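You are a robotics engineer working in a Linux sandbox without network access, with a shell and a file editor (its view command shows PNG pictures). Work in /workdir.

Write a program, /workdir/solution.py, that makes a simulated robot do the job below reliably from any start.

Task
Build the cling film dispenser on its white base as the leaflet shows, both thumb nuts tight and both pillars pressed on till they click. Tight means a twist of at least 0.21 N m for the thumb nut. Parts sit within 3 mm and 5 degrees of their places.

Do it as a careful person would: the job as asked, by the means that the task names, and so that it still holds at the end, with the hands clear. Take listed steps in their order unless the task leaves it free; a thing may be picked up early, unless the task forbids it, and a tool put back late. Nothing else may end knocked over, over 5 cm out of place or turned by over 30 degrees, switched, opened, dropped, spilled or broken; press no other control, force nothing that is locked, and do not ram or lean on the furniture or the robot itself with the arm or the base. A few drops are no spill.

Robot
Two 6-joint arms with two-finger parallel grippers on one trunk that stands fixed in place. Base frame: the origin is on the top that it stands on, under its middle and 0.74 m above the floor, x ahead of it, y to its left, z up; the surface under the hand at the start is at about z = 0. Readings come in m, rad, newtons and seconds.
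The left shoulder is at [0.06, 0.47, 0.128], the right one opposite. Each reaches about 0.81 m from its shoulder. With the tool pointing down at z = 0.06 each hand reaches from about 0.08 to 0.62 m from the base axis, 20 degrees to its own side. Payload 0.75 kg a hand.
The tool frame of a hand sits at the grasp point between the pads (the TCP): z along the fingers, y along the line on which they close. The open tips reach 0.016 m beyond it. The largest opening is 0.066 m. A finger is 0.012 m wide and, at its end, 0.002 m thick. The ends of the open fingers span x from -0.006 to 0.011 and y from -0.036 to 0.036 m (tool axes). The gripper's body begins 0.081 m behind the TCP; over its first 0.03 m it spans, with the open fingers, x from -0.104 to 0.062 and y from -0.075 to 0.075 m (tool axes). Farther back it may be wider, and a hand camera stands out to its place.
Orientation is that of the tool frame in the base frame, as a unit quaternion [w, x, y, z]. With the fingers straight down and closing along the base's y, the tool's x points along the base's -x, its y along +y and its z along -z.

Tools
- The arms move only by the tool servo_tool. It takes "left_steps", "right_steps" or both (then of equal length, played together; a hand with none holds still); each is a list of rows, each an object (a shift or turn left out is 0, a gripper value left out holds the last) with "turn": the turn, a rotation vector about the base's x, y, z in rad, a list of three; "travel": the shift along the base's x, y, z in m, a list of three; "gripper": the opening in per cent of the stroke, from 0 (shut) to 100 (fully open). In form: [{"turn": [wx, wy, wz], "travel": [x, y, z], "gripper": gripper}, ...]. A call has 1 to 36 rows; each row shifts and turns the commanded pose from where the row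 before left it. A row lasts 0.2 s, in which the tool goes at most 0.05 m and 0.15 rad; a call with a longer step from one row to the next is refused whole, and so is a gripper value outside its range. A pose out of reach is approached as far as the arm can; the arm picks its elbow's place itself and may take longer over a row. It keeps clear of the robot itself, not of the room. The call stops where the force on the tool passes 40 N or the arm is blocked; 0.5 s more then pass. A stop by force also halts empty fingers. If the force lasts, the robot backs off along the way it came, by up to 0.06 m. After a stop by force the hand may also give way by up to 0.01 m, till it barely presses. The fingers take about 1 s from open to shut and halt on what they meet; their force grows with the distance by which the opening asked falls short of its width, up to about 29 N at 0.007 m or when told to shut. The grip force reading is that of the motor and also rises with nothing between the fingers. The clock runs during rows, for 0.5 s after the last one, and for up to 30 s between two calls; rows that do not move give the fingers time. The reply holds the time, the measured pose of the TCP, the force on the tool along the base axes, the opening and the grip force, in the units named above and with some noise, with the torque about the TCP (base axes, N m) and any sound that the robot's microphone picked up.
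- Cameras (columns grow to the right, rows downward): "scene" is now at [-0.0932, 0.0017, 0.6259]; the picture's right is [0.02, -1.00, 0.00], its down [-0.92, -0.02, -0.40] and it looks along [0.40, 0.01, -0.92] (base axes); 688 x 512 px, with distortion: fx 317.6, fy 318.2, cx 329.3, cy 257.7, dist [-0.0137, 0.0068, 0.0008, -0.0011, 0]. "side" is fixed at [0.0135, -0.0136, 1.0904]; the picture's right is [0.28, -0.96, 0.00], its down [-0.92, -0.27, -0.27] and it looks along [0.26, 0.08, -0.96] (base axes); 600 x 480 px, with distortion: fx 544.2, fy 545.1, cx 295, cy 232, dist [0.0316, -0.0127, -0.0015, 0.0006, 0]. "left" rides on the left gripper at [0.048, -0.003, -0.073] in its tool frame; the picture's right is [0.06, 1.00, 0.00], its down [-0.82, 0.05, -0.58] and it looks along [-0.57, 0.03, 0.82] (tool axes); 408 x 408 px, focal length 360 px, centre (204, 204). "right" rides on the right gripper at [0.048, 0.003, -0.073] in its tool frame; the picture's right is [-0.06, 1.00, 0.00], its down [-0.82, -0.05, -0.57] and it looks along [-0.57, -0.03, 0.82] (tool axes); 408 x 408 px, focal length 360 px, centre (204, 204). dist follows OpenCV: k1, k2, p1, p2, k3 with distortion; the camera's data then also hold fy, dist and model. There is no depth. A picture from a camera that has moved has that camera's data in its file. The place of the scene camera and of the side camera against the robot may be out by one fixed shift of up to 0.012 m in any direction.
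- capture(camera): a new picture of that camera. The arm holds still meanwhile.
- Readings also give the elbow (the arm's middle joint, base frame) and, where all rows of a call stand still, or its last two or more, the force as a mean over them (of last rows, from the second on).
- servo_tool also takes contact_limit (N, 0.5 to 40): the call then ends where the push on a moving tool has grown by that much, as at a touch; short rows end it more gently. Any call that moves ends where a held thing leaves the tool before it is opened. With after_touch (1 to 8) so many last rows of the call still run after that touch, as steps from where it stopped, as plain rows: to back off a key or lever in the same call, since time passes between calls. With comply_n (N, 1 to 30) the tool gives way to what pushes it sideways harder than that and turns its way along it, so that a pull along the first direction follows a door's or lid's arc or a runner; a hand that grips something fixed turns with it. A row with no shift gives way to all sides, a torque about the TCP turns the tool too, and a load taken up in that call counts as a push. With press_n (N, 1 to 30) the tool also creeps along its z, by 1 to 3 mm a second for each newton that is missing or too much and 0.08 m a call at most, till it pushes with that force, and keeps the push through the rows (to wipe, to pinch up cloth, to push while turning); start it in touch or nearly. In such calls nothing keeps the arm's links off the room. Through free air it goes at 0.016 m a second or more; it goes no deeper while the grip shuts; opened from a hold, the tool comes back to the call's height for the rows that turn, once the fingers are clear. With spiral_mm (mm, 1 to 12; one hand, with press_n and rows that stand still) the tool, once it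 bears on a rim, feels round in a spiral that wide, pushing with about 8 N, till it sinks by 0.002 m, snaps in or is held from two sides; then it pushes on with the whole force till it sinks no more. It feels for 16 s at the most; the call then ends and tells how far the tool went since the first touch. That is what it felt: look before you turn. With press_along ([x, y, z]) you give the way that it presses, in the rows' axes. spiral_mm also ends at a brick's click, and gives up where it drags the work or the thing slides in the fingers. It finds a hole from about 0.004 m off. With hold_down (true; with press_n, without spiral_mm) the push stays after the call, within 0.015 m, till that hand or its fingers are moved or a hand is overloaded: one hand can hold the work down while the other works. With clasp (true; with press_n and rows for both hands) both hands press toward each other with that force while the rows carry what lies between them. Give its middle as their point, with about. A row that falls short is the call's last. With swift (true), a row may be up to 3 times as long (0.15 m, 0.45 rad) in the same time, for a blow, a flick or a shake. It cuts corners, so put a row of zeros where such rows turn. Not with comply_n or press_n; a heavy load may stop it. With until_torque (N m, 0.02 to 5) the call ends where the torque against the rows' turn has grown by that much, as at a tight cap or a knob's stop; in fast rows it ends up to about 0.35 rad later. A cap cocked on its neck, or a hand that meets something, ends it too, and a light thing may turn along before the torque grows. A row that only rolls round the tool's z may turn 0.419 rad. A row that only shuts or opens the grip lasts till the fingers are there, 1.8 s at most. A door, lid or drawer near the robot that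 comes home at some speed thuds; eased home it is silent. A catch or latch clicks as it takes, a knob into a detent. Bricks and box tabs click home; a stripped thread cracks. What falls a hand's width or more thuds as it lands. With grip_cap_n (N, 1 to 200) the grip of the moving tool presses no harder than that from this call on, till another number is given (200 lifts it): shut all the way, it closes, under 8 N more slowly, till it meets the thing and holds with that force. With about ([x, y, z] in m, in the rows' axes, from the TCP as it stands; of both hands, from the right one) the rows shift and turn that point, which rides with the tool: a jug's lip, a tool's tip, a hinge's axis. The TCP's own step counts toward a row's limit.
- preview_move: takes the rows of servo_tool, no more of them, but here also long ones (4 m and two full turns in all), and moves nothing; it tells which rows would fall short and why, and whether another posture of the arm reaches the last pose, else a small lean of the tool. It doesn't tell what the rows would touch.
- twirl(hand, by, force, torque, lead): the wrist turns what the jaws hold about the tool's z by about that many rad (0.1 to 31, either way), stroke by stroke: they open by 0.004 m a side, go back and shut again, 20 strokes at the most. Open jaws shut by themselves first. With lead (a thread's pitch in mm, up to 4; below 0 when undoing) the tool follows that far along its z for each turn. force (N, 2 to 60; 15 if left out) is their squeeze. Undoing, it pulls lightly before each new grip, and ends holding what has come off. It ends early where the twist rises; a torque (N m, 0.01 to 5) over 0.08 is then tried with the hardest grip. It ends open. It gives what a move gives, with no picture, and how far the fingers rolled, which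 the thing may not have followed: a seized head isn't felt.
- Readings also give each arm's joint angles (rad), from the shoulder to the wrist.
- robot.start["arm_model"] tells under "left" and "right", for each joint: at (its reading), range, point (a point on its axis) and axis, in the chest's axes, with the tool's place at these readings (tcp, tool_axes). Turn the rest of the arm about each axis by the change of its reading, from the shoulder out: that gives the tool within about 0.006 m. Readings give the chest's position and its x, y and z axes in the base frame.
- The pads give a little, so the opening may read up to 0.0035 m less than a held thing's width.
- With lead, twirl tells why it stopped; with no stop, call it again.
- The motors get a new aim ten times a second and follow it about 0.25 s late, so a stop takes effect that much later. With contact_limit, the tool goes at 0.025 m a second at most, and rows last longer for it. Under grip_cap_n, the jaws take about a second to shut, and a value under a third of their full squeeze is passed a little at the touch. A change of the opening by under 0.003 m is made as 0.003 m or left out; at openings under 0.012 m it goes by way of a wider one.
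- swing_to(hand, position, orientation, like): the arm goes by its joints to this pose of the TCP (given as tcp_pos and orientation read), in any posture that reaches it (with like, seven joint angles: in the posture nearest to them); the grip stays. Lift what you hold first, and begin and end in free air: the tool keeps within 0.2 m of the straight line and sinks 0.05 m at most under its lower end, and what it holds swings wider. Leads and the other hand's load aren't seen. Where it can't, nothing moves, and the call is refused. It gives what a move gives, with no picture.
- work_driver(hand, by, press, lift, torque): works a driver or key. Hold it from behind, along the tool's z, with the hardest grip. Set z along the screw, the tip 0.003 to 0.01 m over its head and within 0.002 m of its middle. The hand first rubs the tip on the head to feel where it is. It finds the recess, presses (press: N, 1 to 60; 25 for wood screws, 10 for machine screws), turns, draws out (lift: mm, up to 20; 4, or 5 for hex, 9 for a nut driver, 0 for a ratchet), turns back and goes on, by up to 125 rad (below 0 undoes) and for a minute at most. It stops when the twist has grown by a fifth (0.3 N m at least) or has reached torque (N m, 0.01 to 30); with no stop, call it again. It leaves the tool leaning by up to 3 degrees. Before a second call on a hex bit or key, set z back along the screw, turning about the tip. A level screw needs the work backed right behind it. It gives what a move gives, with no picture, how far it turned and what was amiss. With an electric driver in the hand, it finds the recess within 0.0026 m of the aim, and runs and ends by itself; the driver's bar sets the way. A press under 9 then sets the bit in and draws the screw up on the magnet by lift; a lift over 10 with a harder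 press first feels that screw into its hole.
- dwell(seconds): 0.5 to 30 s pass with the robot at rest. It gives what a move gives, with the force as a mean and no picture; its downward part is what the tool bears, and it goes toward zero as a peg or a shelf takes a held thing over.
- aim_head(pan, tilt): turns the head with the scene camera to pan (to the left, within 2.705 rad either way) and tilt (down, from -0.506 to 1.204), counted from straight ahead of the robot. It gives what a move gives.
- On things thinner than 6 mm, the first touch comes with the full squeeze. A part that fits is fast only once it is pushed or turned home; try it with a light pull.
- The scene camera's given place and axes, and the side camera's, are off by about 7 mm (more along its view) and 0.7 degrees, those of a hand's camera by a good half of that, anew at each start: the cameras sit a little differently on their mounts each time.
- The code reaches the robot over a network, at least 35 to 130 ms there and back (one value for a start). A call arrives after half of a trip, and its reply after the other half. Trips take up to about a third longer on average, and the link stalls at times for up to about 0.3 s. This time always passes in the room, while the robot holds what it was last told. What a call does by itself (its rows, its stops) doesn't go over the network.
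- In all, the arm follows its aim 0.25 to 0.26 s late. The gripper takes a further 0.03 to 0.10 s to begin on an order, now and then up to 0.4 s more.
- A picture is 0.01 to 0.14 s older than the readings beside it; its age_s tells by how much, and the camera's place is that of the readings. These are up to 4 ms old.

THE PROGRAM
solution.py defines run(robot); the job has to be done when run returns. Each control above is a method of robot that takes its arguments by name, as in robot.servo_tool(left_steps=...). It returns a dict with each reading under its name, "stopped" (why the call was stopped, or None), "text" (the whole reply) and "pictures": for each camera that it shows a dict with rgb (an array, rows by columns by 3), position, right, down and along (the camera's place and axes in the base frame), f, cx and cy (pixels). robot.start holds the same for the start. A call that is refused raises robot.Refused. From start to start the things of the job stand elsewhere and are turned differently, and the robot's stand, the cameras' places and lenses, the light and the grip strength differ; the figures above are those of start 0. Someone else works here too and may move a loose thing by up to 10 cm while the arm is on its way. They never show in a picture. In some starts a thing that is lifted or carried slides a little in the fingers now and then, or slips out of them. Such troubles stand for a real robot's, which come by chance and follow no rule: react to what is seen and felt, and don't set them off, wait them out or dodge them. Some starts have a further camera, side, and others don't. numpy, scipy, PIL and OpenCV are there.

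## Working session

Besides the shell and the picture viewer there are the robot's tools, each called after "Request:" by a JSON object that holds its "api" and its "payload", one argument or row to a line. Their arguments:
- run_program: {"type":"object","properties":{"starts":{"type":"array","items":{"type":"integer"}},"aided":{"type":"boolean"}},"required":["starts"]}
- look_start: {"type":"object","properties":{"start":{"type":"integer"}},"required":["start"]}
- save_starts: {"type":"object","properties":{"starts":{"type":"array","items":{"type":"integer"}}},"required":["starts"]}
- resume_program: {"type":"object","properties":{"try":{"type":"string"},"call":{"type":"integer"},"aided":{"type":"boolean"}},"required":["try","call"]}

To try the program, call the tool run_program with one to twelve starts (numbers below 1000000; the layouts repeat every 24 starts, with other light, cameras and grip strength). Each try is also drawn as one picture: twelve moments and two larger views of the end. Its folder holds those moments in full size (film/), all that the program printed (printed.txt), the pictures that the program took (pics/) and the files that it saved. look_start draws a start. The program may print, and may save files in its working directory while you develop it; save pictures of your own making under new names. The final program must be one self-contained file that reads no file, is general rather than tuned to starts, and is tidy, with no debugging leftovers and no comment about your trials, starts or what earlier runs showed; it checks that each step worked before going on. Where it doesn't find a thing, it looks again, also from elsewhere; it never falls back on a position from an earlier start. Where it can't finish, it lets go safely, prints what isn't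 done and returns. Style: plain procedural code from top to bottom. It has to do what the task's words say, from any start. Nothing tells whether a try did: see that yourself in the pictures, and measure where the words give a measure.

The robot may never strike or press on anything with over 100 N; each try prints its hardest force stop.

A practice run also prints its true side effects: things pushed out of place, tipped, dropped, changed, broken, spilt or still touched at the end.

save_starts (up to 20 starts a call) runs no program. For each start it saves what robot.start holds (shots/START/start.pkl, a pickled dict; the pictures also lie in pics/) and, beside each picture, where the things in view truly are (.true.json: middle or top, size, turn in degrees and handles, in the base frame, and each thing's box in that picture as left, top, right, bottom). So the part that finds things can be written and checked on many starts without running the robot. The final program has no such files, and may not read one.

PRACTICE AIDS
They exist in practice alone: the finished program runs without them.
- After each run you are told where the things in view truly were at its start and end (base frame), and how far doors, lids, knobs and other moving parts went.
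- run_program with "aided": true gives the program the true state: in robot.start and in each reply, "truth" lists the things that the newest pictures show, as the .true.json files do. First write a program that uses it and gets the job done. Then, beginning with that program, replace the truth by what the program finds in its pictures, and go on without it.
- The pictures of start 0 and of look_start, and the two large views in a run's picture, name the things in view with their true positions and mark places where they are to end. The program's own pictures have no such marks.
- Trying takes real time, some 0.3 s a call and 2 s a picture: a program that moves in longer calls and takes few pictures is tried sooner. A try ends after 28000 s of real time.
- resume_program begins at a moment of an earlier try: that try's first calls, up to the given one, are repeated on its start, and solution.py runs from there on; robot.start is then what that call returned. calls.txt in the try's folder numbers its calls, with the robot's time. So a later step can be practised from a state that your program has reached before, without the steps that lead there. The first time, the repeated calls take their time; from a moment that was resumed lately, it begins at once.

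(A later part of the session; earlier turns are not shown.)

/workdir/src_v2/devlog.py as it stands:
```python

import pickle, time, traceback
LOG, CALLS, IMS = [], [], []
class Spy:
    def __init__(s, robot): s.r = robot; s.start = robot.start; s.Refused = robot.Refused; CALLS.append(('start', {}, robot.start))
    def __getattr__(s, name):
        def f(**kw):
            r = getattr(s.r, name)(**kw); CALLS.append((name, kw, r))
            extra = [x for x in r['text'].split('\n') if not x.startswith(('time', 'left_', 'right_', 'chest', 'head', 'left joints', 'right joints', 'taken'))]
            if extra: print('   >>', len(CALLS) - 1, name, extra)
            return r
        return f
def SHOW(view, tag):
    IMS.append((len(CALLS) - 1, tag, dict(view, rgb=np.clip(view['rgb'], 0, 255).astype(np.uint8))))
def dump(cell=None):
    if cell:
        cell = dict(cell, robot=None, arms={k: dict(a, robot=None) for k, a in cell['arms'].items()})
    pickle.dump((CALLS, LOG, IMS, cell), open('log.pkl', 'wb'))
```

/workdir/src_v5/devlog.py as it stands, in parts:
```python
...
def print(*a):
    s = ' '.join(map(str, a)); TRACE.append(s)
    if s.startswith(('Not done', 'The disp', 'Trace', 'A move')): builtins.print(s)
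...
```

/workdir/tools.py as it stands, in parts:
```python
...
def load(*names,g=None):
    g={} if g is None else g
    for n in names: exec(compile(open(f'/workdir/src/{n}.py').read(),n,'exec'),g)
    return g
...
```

```bash
cd /workdir && cat > an39.py <<'E'
import pickle,sys,numpy as np
CALLS,LOG,IMS,cell=pickle.load(open(f'runs/{sys.argv[1]}/log.pkl','rb'))
a,b=int(sys.argv[2]),int(sys.argv[3])
print(type(CALLS[0]), len(CALLS))
for i,c in enumerate(CALLS):
    if a<=i<=b:
        print(i,[ (type(x), (list(x.keys()) if isinstance(x,dict) else x)) for x in c] if i==a else '')
E
python an39.py 020_start34 84 85; cat an32.py; cat src/devlog.py
```

```text
<class 'tuple'> 348
84 [(<class 'str'>, 'servo_tool'), (<class 'dict'>, ['right_steps']), (<class 'dict'>, ['stopped', 'text', 'time', 'left_tcp_pos', 'left_orientation', 'left_wrist_force', 'left_moment', 'left_width', 'left_gripper_force', 'left_joint angles', 'left_elbow', 'right_tcp_pos', 'right_orientation', 'right_wrist_force', 'right_moment', 'right_width', 'right_gripper_force', 'right_joint angles', 'right_elbow', "right joints allow a turn about the tool's z of", 'chest position', 'chest axes', 'head pan, tilt', 'truth', 'pictures'])]
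85 
import pickle,sys,numpy as np
np.set_printoptions(linewidth=220,suppress=True,precision=3)
run=sys.argv[1]; a,b=int(sys.argv[2]),int(sys.argv[3]); side=sys.argv[4]
CALLS,LOG,IMS,cell=pickle.load(open('runs/%s/log.pkl'%run,'rb'))
for i in range(a,b):
    n,kw,r=CALLS[i]
    if side+'_tcp_pos' not in r: print(i,n); continue
    rows=kw.get(side+'_steps',[])
    tot=np.sum([x['travel'] for x in rows],0) if rows else None
    print(i,n,len(rows),'sum',None if tot is None else tot*1000,'tcp',np.array(r[side+'_tcp_pos'])*1000,'q',np.array(r[side+'_joint angles']),'F',r[side+'_wrist_force'],'w',r[side+'_width'], [l[-60:] for l in r['text'].split('\n') if 'reach' in l or 'stopped' in l])
print(CALLS[0][2]['arm_model'][side]['range'])
import pickle, time, traceback, builtins
LOG, CALLS, IMS, TRACE = [], [], [], []
def print(*a):
    s = ' '.join(map(str, a)); TRACE.append(s)
    if s.startswith(('Not done', 'The disp', 'Trace', 'A move')): builtins.print(s)
class Spy:
    def __init__(s, robot): s.r = robot; s.start = robot.start; s.Refused = robot.Refused; CALLS.append(('start', {}, robot.start))
    def __getattr__(s, name):
        def f(**kw):
            r = getattr(s.r, name)(**kw); CALLS.append((name, kw, r))
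            extra = [x for x in r['text'].split('\n') if not x.startswith(('time', 'left_', 'right_', 'chest', 'head', 'left joints', 'right joints', 'taken'))]
            if extra: print('   >>', len(CALLS) - 1, name, extra)
            return r
        return f
def SHOW(view, tag):
    IMS.append((len(CALLS) - 1, tag, dict(view, rgb=np.clip(view['rgb'], 0, 255).astype(np.uint8))))
def dump(cell=None):
    open('trace.txt', 'w').write('\n'.join(TRACE) + '\n')
    if cell:
        cell = dict(cell, robot=None, arms={k: dict(a, robot=None) for k, a in cell['arms'].items()})
    pickle.dump((CALLS, LOG, IMS, cell), open('log.pkl', 'wb'))
```

View /workdir/runs/020_start34/film.png

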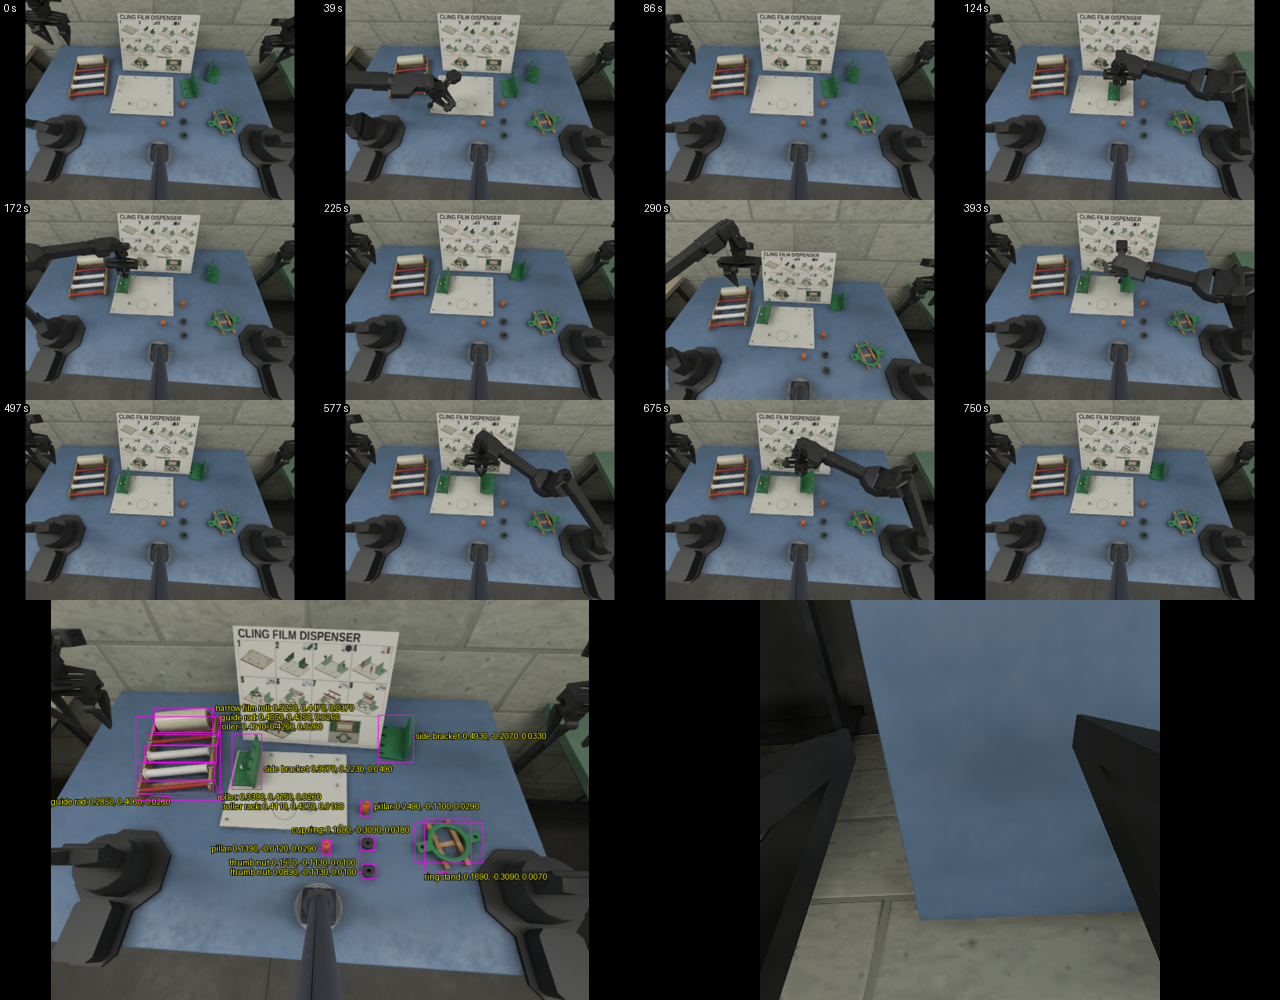

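```bash
cd /workdir && cat solution.py | sed -n 1,520p
```

```text
import cv2
import numpy as np
from scipy.spatial import ConvexHull
from scipy.spatial.transform import Rotation

MM = 0.001
DEG = np.pi / 180


# ---------------------------------------------------------------- poses

def rot(vector):
    return cv2.Rodrigues(np.asarray(vector, float))[0]


def rotvec(matrix):
    return Rotation.from_matrix(matrix).as_rotvec()


def pose(position=(0, 0, 0), axes=np.eye(3)):
    T = np.eye(4)
    T[:3, :3], T[:3, 3] = axes, position
    return T


def flat(x, y, z=0.0, yaw=0.0):
    return pose((x, y, z), rot((0, 0, yaw)))


def inv(T):
    return pose(-T[:3, :3].T @ T[:3, 3], T[:3, :3].T)


def apply(T, points):
    return np.asarray(points, float) @ T[:3, :3].T + T[:3, 3]


def nudged(T, step):
    """T shifted by step[:3] and turned about its own origin by step[3:], in the outer axes."""
    return pose(T[:3, 3] + step[:3], rot(step[3:]) @ T[:3, :3])


def gap(goal, T):
    return np.r_[goal[:3, 3] - T[:3, 3], rotvec(goal[:3, :3] @ T[:3, :3].T)]


def raised(T, height):
    return pose(T[:3, 3] + (0, 0, height), T[:3, :3])


def backed(T, height):
    """A tool's pose raised by that height without any shift along the line on which its fingers close."""
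    way = (0, 0, 1) - T[2, 1] * T[:3, 1]
    return pose(T[:3, 3] + height * way / way[2], T[:3, :3])


def yaw_of(T):
    return np.arctan2(T[1, 0], T[0, 0])


def wrap(angle):
    return (angle + np.pi) % (2 * np.pi) - np.pi


def norm(vector):
    return float(np.linalg.norm(vector))


# ---------------------------------------------------------------- shapes
# A shape is a list of pieces: convex solids, and rims (closed lines drawn on a face).

def solid(points, colour):
    points = np.asarray(points, float) * MM
    planes = np.unique(np.round(ConvexHull(points).equations, 6), axis=0)
    return {'points': points, 'planes': planes, 'colour': colour}


def rim(points, colour):
    return {'points': np.asarray(points, float) * MM, 'planes': None, 'colour': colour}


def block(xs, ys, zs):
    return [(x, y, z) for x in xs for y in ys for z in zs]


def turned(profile, x=0.0, y=0.0, sides=24):
    """Points of an upright round body from (radius, height) pairs."""
    angles = np.arange(sides) * 2 * np.pi / sides
    return np.array([(x + r * np.cos(a), y + r * np.sin(a), z) for r, z in profile for a in angles])


def lying(profile, sides=24):
    """The same with its axis along x."""
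    return turned(profile, sides=sides)[:, [2, 0, 1]]


def moved(shape, T):
    pieces = []
    for piece in shape:
        planes = None if piece['planes'] is None else piece['planes'] @ inv(T)
        pieces.append({'points': apply(T, piece['points']), 'planes': planes, 'colour': piece['colour']})
    return pieces

import pickle, time, traceback, builtins
LOG, CALLS, IMS, TRACE = [], [], [], []
def print(*a):
    s = ' '.join(map(str, a)); TRACE.append(s)
    if s.startswith(('Not done', 'The disp', 'Trace', 'A move')): builtins.print(s)
class Spy:
    def __init__(s, robot): s.r = robot; s.start = robot.start; s.Refused = robot.Refused; CALLS.append(('start', {}, robot.start))
    def __getattr__(s, name):
        def f(**kw):
            r = getattr(s.r, name)(**kw); CALLS.append((name, kw, r))
            extra = [x for x in r['text'].split('\n') if not x.startswith(('time', 'left_', 'right_', 'chest', 'head', 'left joints', 'right joints', 'taken'))]
            if extra: print('   >>', len(CALLS) - 1, name, extra)
            return r
        return f
def SHOW(view, tag):
    IMS.append((len(CALLS) - 1, tag, dict(view, rgb=np.clip(view['rgb'], 0, 255).astype(np.uint8))))
def dump(cell=None):
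    open('trace.txt', 'w').write('\n'.join(TRACE) + '\n')
    if cell:
        cell = dict(cell, robot=None, arms={k: dict(a, robot=None) for k, a in cell['arms'].items()})
    pickle.dump((CALLS, LOG, IMS, cell), open('log.pkl', 'wb'))

# The base's frame: middle of its top face, x away from the robot, y to the left. Sizes in mm.
STUD, PEG, WALL_Y = (56.5, 138.0), (-67.1, 68.0), 90.0
SLOTS = {'roller': 21.1, 'rod': 53.1}


def base_shape():
    shape = [solid(block((-123.5, 123.5), (-164, 164), (-10.3, 0)), 'pale'),
             rim(turned([(31.05, 0)], PEG[0], sides=48), 'line')]
    for s in (-1, 1):
        for x, y in ((110.5, 60.15), (-107.5, 148.1)):
            shape.append(solid(turned([(5.7, 0), (5.7, 0.8), (3.4, 2)], x, s * y), 'grey'))
        for x in (STUD[0] - 45, STUD[0] + 45):
            shape.append(solid(turned([(2.9, 0), (2.9, 8.4), (1.5, 11)], x, s * STUD[1]), 'grey'))
        shape.append(solid(turned([(3.9, 0), (3.9, 20.4), (3.1, 21.2)], STUD[0], s * STUD[1]), 'grey'))
        shape.append(solid(turned([(4.9, 0), (4.9, 11.3), (3.5, 13.7)], PEG[0], s * PEG[1]), 'grey'))
    return shape


def bracket_shape():
    """Origin under the middle of the wall, x along the wall, y toward the foot."""
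    wall = (-2.9, 3)
    shape = [solid(block((-60, 60), (-2.9, 62.8), (0, 5.4)), 'green'), solid(block((-65.6, 65.6), wall, (0, 63)), 'green')]
    cuts = [-65.6, -57.9, -48.3, -25.9, -16.3, 16.3, 25.9, 48.3, 57.9, 65.6]
    for a, b in zip(cuts[::2], cuts[1::2]):
        shape.append(solid(block((a, b), wall, (58, 73.4)) + block((a + 2, b - 2), wall, (76.9,)), 'green'))
    return shape + [rim(turned([(r, 5.4)], x, 45), 'bore') for x, r in ((-45, 3.7), (0, 4.75), (45, 3.7))]


def ring_shape():
    """Origin in the middle of the underside, x through the ears."""
    shape = []
    for k in range(24):
        angles = (k + np.array([-0.05, 0.5, 1.05])) * np.pi / 12
        shape.append(solid([(r * np.cos(a), r * np.sin(a), z) for r in (40, 50) for a in angles for z in (0, 7.4)], 'green'))
    for s in (-1, 1):
        shape += [solid(block((45 * s, 81 * s), (-13, 13), (0, 7.4)), 'green'), rim(turned([(4.7, 7.4)], PEG[1] * s), 'bore')]
    return shape


def nut_shape():
    ribs = [solid(turned([(2.4, 7.3), (2.4, 18.3)], x, y, 10), 'black') for x, y, _ in turned([(13, 0)], sides=8)]
    return [solid(turned([(14.45, 7), (14.45, 19)], sides=32), 'black'), rim(turned([(4.3, 19)]), 'hole')] + ribs


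def finger_shape(width):
    tip = [(x, y, 16) for x in (-0.4, 9.5) for y in (0.1, 1.7)]
    root = [(20.1, 0.7, -41.1), (22.6, 25.7, -44), (-21.3, 5.9, -44), (-21.3, 25.7, -44)]
    return [solid([(x, s * (y + width / 2 / MM), z) for x, y, z in tip + root], 'dark') for s in (-1, 1)]


def fixtures_shape():
    """The feet of the two arms and of the camera pole, in the robot's frame."""
    shape = [solid(turned([(52, 0), (52, 25)], sides=12), 'dark')]
    for y in (-470, 470):
        shape += [solid(turned([(radius, 0), (radius, top)], 60, y, 12), 'dark') for radius, top in ((108, 20), (70, 160))]
    return shape


SHAPES = {
    'base': base_shape(),
    'robot': fixtures_shape(),
    'bracket': bracket_shape(),
    'ring': ring_shape(),
    'nut': nut_shape(),
    'pillar': [solid(turned([(9.93, 0), (9.93, 45)]), 'orange'), solid(turned([(4, 44), (4, 55), (2.2, 58)]), 'orange')],
    'rod': [solid(lying([(6.4, -87.2), (6.4, 87.2)]), 'red')],
    'roller': [solid(lying([(12, -82), (12, 82)]), 'white')]
    + [solid(lying([(14, 82 * s), (17, 85.3 * s), (17, 87 * s)]), 'white') for s in (-1, 1)],
    'film': [solid(lying([(29.75, -76), (29.75, 76)], 48), 'white')],
    'keep clear': [solid(turned([(radius, 0), (radius, top)], x, y), 'dark')
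                   for x, y, radius, top in ((0, 0, 34, 400), (60, -470, 112, 90), (60, 470, 112, 90))],
    'leaflet': [solid(block((0, 4), (-210, 210), (0,)) + block((130, 134), (-210, 210), (265,)), 'pale')],
}


# ---------------------------------------------------------------- pictures

LIGHT, GRAZING = ('pale', 'white'), 0.12


def colour_score(rgb, colour):
    """How much a pixel looks like that colour; a rise of 1 is a clear contrast."""
    r, g, b = rgb[..., 0], rgb[..., 1], rgb[..., 2]
    total = r + g + b + 25
    if colour == 'green':
        return np.clip(((g - (r + b) / 2) / total - 0.01) / 0.11, 0, 1.1)
    if colour in ('orange', 'red'):
        return np.clip(((r - g) / total - 0.02) / 0.17, 0, 1.1 if colour == 'orange' else 2)
    if colour == 'pale':
        return (r - b) / total / 0.12 + np.log(total) / 1.5
    if colour == 'white':
        return np.log(np.minimum(r, b) + 10) / 0.35
    if colour == 'black':
        return -(rgb.max(-1) - rgb.min(-1)) / total / 0.1 - np.log(total) / 0.8
    if colour in ('bore', 'grey'):
        return -np.log(total) / 0.2 - 8 * colour_score(rgb, 'green')
    return -np.log(total) / 0.2


def colour_mask(rgb, colour):
    """The pixels of that colour in a picture that is balanced on the base's white."""
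    r, g, b = rgb[..., 0], rgb[..., 1], rgb[..., 2]
    total = r + g + b + 25
    if colour == 'green':
        return (g - (r + b) / 2) / total > 0.065
    if colour == 'orange':
        return ((r - g) / total > 0.115) & ((g - b) / total > 0.035)
    if colour == 'red':
        return ((r - g) / total > 0.11) & ((g - b) / total < 0.05)
    if colour == 'black':
        return (b < 125) & (np.abs(b - r) < 12 + 0.14 * b) & (np.abs(g - r) < 10 + 0.1 * b)
    return (np.minimum(r, b) > 115) & (np.abs(b - r) / total < 0.06)


def make_view(picture, T, balance=1.0):
    rgb = cv2.GaussianBlur(picture['rgb'].astype(np.float32), (0, 0), 0.7) * np.float32(balance)
    return {'rgb': rgb, 'T': T, 'focal': np.array([picture['f'], picture.get('fy', picture['f'])]),
            'centre': np.array([picture['cx'], picture['cy']]) - 0.5, 'dist': picture.get('dist'),
            'hidden': np.zeros(rgb.shape[:2], np.uint8)}


def stated_pose(picture):
    u, _, v = np.linalg.svd(np.array([picture['right'], picture['down'], picture['along']]).T)
    return pose(picture['position'], u @ v)


def project(view, points):
    p = (points - view['T'][:3, 3]) @ view['T'][:3, :3]
    xy = p[..., :2] / np.maximum(p[..., 2:], 0.005)
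    if view['dist'] is not None:
        k1, k2, p1, p2 = view['dist'][:4]
        x, y = xy[..., 0], xy[..., 1]
        r2 = np.minimum(x * x + y * y, 3.0)
        scale = 1 + k1 * r2 + k2 * r2 * r2
        xy = np.stack([x * scale + 2 * p1 * x * y + p2 * (r2 + 2 * x * x),
                       y * scale + p1 * (r2 + 2 * y * y) + 2 * p2 * x * y], -1)
    return xy * view['focal'] + view['centre']


def sample(image, pixels):
    pixels = pixels.astype(np.float32)
    return cv2.remap(image, pixels[..., 0], pixels[..., 1], cv2.INTER_LINEAR, borderMode=cv2.BORDER_REPLICATE)


def in_sight(view, pixels):
    height, width = view['hidden'].shape
    u, v = np.round(pixels[..., 0]).astype(int), np.round(pixels[..., 1]).astype(int)
    inside = (u >= 1) & (u < width - 1) & (v >= 1) & (v < height - 1)
    return inside & (view['hidden'][np.clip(v, 0, height - 1), np.clip(u, 0, width - 1)] == 0)


def silhouette(view, pieces, grow=0):
    image = np.zeros_like(view['hidden'])
    for piece in pieces:
        if piece['planes'] is not None:
            corners = np.clip(project(view, piece['points']), -4000, 4000)
            cv2.fillConvexPoly(image, cv2.convexHull(np.round(corners * 8).astype(np.int32)), 1, shift=3)
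    return cv2.dilate(image, np.ones((2 * grow + 1,) * 2, np.uint8))


def ray_entry(planes, eye, rays):
    """Where each ray enters a convex solid, in ray lengths (infinite if it misses), and how steeply."""
    slope = rays @ planes[:, :3].T
    reach = -(planes[:, :3] @ eye + planes[:, 3]) / np.where(slope == 0, 1e-12, slope)
    face = np.arange(len(rays)), np.where(slope < 0, reach, -np.inf).argmax(1)
    leave = np.where(slope >= 0, reach, np.inf).min(1)
    return np.where((reach[face] < leave) & (leave > 0), reach[face], np.inf), -slope[face] / np.linalg.norm(rays, axis=1)


def outline(view, shape, T, others=()):
    """Visible points on the shape's outline: place in the shape, outward normal in the picture, colour."""
    points, normals, colours = [], [], []
    eye, axes = view['T'][:3, 3], view['T'][:3, :3]
    for piece in shape:
        world = apply(T, piece['points'])
        depth = (world - eye) @ axes[:, 2]
        if depth.max() < 0.02:
            continue
        pixels = project(view, world)
        a = cv2.convexHull(pixels.astype(np.float32), returnPoints=False)[:, 0]
        b = np.roll(a, -1)
        along = pixels[b] - pixels[a]
        length = np.linalg.norm(along, axis=1) * (np.minimum(depth[a], depth[b]) > 0.02) + 1e-9
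        ends = np.cumsum(length)
        if ends[-1] < 6:
            continue
        spacing = 2.5 if piece['colour'] == 'bore' else 5
        at = np.linspace(0, ends[-1], int(np.clip(ends[-1] / spacing, 12, 500)), endpoint=False) + 0.2
        edge = np.searchsorted(ends, at)
        share = 1 - (ends[edge] - at) / length[edge]
        share = share * depth[a[edge]] / (share * depth[a[edge]] + (1 - share) * depth[b[edge]])
        points.append(piece['points'][a[edge]] * (1 - share[:, None]) + piece['points'][b[edge]] * share[:, None])
        normals.append(np.c_[along[edge, 1], -along[edge, 0]] / length[edge, None])
        colours += [piece['colour']] * len(edge)
    if not points:
        return np.zeros((0, 3)), np.zeros((0, 2)), np.array([], str)
    points, normals, colours = np.vstack(points), np.vstack(normals), np.array(colours)
    keep = in_sight(view, project(view, apply(T, points)))
    points, normals, colours = points[keep], normals[keep], colours[keep]
    rays = apply(T, points) - eye
    outward = normals @ axes[:, :2].T * (rays @ axes[:, 2:]) * 1.2 / view['focal'][0]
    keep = np.ones(len(points), bool)
    for number, piece in enumerate(moved(shape, T) + list(others)):
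        if piece['planes'] is not None:
            entry = ray_entry(piece['planes'], eye, rays + outward)[0]
            alike = np.isin(colours, LIGHT) if piece['colour'] in LIGHT else colours == piece['colour']
            keep &= (entry > (0.985 if number < len(shape) else 0.96)) & (~alike | np.isinf(entry))
            if number < len(shape) and piece['colour'] == 'green':
                # A glossy face that is seen edge-on mirrors the background, so its far edge can't be trusted.
                entry, steepness = ray_entry(piece['planes'], eye, rays - outward)
                keep &= np.isinf(entry) | (steepness > GRAZING)
    return points[keep], normals[keep], colours[keep]


def find_edges(view, pixels, normals, colours, span):
    """Along each normal, the offset of the best edge with the right colour inside, and how clear it is."""
    offsets = np.arange(-span - 2, span + 3, dtype=float)
    lines = pixels[:, None] + normals[:, None] * offsets[None, :, None]
    side = normals[:, None, ::-1] * (1, -1)
    rgb = sum(sample(view['rgb'], lines + k * side) for k in (-1, 0, 1)) / 3
    strength = np.linalg.norm(rgb[:, 3:-1] - rgb[:, 1:-3], axis=2)
    contrast = np.zeros_like(strength)
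    for colour in set(colours):
        rows = colours == colour
        score = colour_score(rgb[rows], colour)
        contrast[rows] = score[:, :-4] - score[:, 4:]
        if colour == 'line':
            contrast[rows] = score[:, 2:-2] - np.maximum(score[:, :-4], score[:, 4:])
            strength[rows] = 30 * np.maximum(score[:, 2:-2] - (score[:, :-4] + score[:, 4:]) / 2, 0)
    free = in_sight(view, lines)
    contrast = np.clip(contrast, 0, 1) * (free[:, :-4] & free[:, 4:])
    left, middle, right = strength[:, :-2], strength[:, 1:-1], strength[:, 2:]
    clear = np.minimum(middle / 14, 1) * contrast[:, 1:-1] * ((middle >= left) & (middle > right))
    best = np.argmax(clear * middle ** 0.3 / (1 + (offsets[3:-3] / span) ** 2), axis=1)
    pick = np.arange(len(best)), best
    bend = np.minimum(left[pick] - 2 * middle[pick] + right[pick], -1e-6)
    return offsets[3:-3][best] + np.clip(0.5 * (left[pick] - right[pick]) / bend, -0.5, 0.5), clear[pick]


def fit(view, shape, guess, sigma, others=(), span=12, start=None):
    """The pose near the guess at which the shape's outline lies on the picture's edges.

    Gives the pose, the share of the outline that was found, and the information matrix of the edges."""
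    T = guess if start is None else start
    prior = np.diag(1 / np.square(sigma)) if np.ndim(sigma) == 1 else np.linalg.inv(sigma)
    spans = [max(3, int(round(span * 0.7 ** k))) for k in range(12) if span * 0.7 ** k > 1.4]
    for width in spans:
        points, normals, colours = outline(view, shape, T, others)
        if len(points) < 10:
            return guess, 0.0, np.zeros((6, 6))
        pixels = project(view, apply(T, points))
        offset, clear = find_edges(view, pixels, normals, colours, width)
        edges = pixels + normals * offset[:, None]
        slopes = np.stack([np.sum((project(view, apply(nudged(T, 1e-5 * e), points)) - pixels) * normals, 1)
                           for e in np.eye(6)], 1) / 1e-5
        for scale in (0.7, 0.4, 0.25, 0.25):
            miss = np.sum((edges - project(view, apply(T, points))) * normals, 1)
            weight = clear ** 2 / (1 + (miss / (scale * width)) ** 2) ** 2 / max(1.0, width / 4) ** 2
            information = slopes.T @ (slopes * weight[:, None])
            T = nudged(T, np.linalg.solve(information + prior, slopes.T @ (weight * miss) + prior @ gap(guess, T)))
    view['last'] = (points, normals, colours, edges, clear, miss, T)  # DEV
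    return T, float(np.mean((clear > 0.3) & (np.abs(miss) < 1.3))), information


def search(view, shape, rests, inside, around, spots):
    """Slides the shape's silhouette over a colour map near each spot, in each pose it can rest in.

    Gives the best pose and its score: the share filled, less a part of what spills over the outline."""
    def slide(T, reach):
        pixels = project(view, apply(T, corners))
        x, y = np.clip(pixels.min(0) - 4, 0, 2000).astype(int)
        right, bottom = np.minimum(pixels.max(0) + 6, inside.shape[::-1]).astype(int)
        if min(right - x, bottom - y) < 12:
            return -1.0, T
        patch = dict(view, centre=view['centre'] - (x, y), hidden=view['hidden'][y:bottom, x:right])
        body = silhouette(patch, moved(shape, T))
        border = cv2.dilate(body, np.ones((7, 7), np.uint8)) - cv2.dilate(body, np.ones((3, 3), np.uint8))
        window = np.s_[y:bottom + 2 * reach, x:right + 2 * reach]
        filled, spilt = [cv2.matchTemplate(image[window], np.float32(stamp / (stamp.sum() + 1)), cv2.TM_CCORR)
                         for image, stamp in zip(padded[reach], (body, border))]
        score = filled - 0.6 * spilt
        _, best, _, at = cv2.minMaxLoc(score)
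        here = project(view, T[:3, 3])
        slopes = (project(view, T[:3, 3] + MM * np.eye(3)[:2]) - here).T / MM
        return best, nudged(T, np.r_[np.linalg.solve(slopes, np.subtract(at, reach)), np.zeros(4)])

    corners = np.vstack([piece['points'] for piece in shape])
    padded = {reach: [np.pad(np.float32(image), reach) for image in (inside, around)] for reach in (6, 32)}
    tries = []
    for spot in spots:
        u, v = np.round(project(view, np.r_[spot, rests[0][2, 3]])).astype(int)
        if u > -20 and v > -20 and (around[max(v - 32, 0):v + 32, max(u - 32, 0):u + 32] > 0).sum() > 25:
            tries += [slide(pose((*spot, 0)) @ rest, 32) for rest in rests]
    tries.sort(key=lambda entry: -entry[0])
    tries = [entry for entry in tries if min(norm(entry[1][:2, 3] - spot) for spot in spots) < 0.06]
    return max([slide(slide(T, 6)[1], 6) for _, T in tries[:8]], key=lambda entry: entry[0], default=(0.0, rests[0]))


# ---------------------------------------------------------------- arm model

JOINTS = [0, 1, 3, 4, 5, 6]
SAG = np.array([0, 1.9, 1.5, 14, 6, 0]) * 1e-3
FRICTION = np.array([3.0, 5.2, 8.0, 3.0, 3.0, 3.2]) * 1e-3
LOAD_FRICTION = np.array([0, 0.9, 0, 0, 0, 0]) * 1e-3
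STIFFNESS = np.array([250, 265, 212, 70, 70, 9])
# What calibration estimates: the arm's foot (6), the zeros of the last five joints, the camera's seat (6).
ERROR_SIGMA = np.array([15, 15, 2, 3, 3, 30, 7, 7, 45, 45, 70, 0.6, 0.6, 1.0, 3, 3, 3]) * 1e-3
FULL_OPENING, HAND_LENGTH, EASY_REACH, CRUISE = 0.066, 0.2, 0.572, 0.19


def make_arm(robot, side):
    start = robot.start
    model = start['arm_model'][side]
    axes = np.array(model['axis'])[JOINTS]
    u, _, v = np.linalg.svd(np.array(model['tool_axes']).T)
    tcp = pose(np.add(model['tcp'], start['chest position']), u @ v)
    arm = {'robot': robot, 'side': side, 'at': np.array(model['at'])[JOINTS], 'tool': tcp,
           'axes': axes / np.linalg.norm(axes, axis=1)[:, None], 'range': np.array(model['range'])[JOINTS],
           'points': np.array(model['point'])[JOINTS] + start['chest position'],
           'seat': inv(tcp) @ stated_pose(start['pictures'][side]), 'sightings': [],
           'hand': np.sign(axes[0, 2]), 'trim': np.zeros(6), 'width': start[side + '_width'], 'held': None, 'clicked': False, 'shunned': []}
    arm['q'], arm['aim'] = arm['at'], tcp
    set_errors(arm, np.zeros(ERROR_SIGMA.size))
    return arm


def set_errors(arm, errors):
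    shoulder = pose(arm['points'][1])
    arm['errors'], arm['zeros'] = errors, np.r_[0, errors[6:11]]
    arm['foot'] = nudged(shoulder, errors[:6]) @ inv(shoulder)
    arm['camera'] = nudged(arm['seat'], errors[11:])


def chain(arm, q):
    """The tool's pose as the readings give it, its Jacobian, and gravity's torque on each joint."""
    T, axes, points = np.eye(4), np.zeros((6, 3)), np.zeros((6, 3))
    for j in range(6):
        axes[j], points[j] = T[:3, :3] @ arm['axes'][j], apply(T, arm['points'][j])
        R = rot(arm['axes'][j] * (q[j] - arm['at'][j]))
        T = T @ pose(arm['points'][j] - R @ arm['points'][j], R)
    T = T @ arm['tool']
    masses = np.triu(np.tile([0.0, 0.9, 0.9, 0.4, 0.8, 0.0], (6, 1)))
    centres = np.vstack([points[0], (points[1] + points[2]) / 2, points[3:], points[5]])
    levers = masses @ centres - masses.sum(1)[:, None] * points
    load = 9.81 * (levers[:, 0] * axes[:, 1] - levers[:, 1] * axes[:, 0])
    return T, np.vstack([np.cross(axes, T[:3, 3] - points).T, axes.T]), load


def tool(arm, q=None):
    """Where the tool truly is, now or at these joint readings."""
    return arm['foot'] @ chain(arm, (arm['q'] if q is None else q) + arm['zeros'])[0]


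def jacobian(arm, point):
    """How the joints shift and turn this point of the tool."""
    T, J, _ = chain(arm, arm['q'])
    J[:3] += np.cross(J[3:].T, T[:3, :3] @ point).T
    return J


def wrist_offset(arm, T):
    return apply(T, (0, 0, -HAND_LENGTH)) - apply(arm['foot'], arm['points'][1])


def solve(arm, goal, q=None):
    """Joint readings that put the tool at the goal, near q or in the usual posture; None if there are none."""
    if q is None:
        x, y, _ = wrist_offset(arm, goal)
        azimuth = np.arctan2(y, x)
        roll = wrap(azimuth - np.arctan2(-goal[1, 0], -goal[0, 0]))
        q = np.array([arm['hand'] * azimuth, 0.3, 1.4, 0, 1.5, arm['hand'] * roll])
    goal = inv(arm['foot']) @ goal
    for _ in range(30):
        T, J, _ = chain(arm, q + arm['zeros'])
        miss = gap(goal, T)
        if np.abs(miss).max() < 2e-5:
            return q if ((q > arm['range'][:, 0] + 0.05) & (q < arm['range'][:, 1] - 0.05)).all() else None
        step = np.linalg.solve(J.T @ J + 1e-7 * np.eye(6), J.T @ miss)
        q = q + step / max(1.0, np.abs(step).max() / 0.4)
    return None


def read(arm, reply):
    """Takes over a reply's readings; the tool's position sharpens the coarse joint angles."""
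    side = arm['side']
    q = np.array(reply[side + '_joint angles'])[JOINTS]
    T, J, _ = chain(arm, q)
    A = np.vstack([np.eye(6) / 0.35e-3, J[:3] / 0.08e-3])
    b = np.r_[np.zeros(6), (reply[side + '_tcp_pos'] - T[:3, 3]) / 0.08e-3]
    arm['q'], arm['width'] = q + np.linalg.lstsq(A, b, rcond=None)[0], reply[side + '_width']
    arm['reply'] = reply
    arm['clicked'] |= any(line.startswith('heard') and ('snap' in line or 'click' in line) for line in reply['text'].splitlines())
    return reply
```

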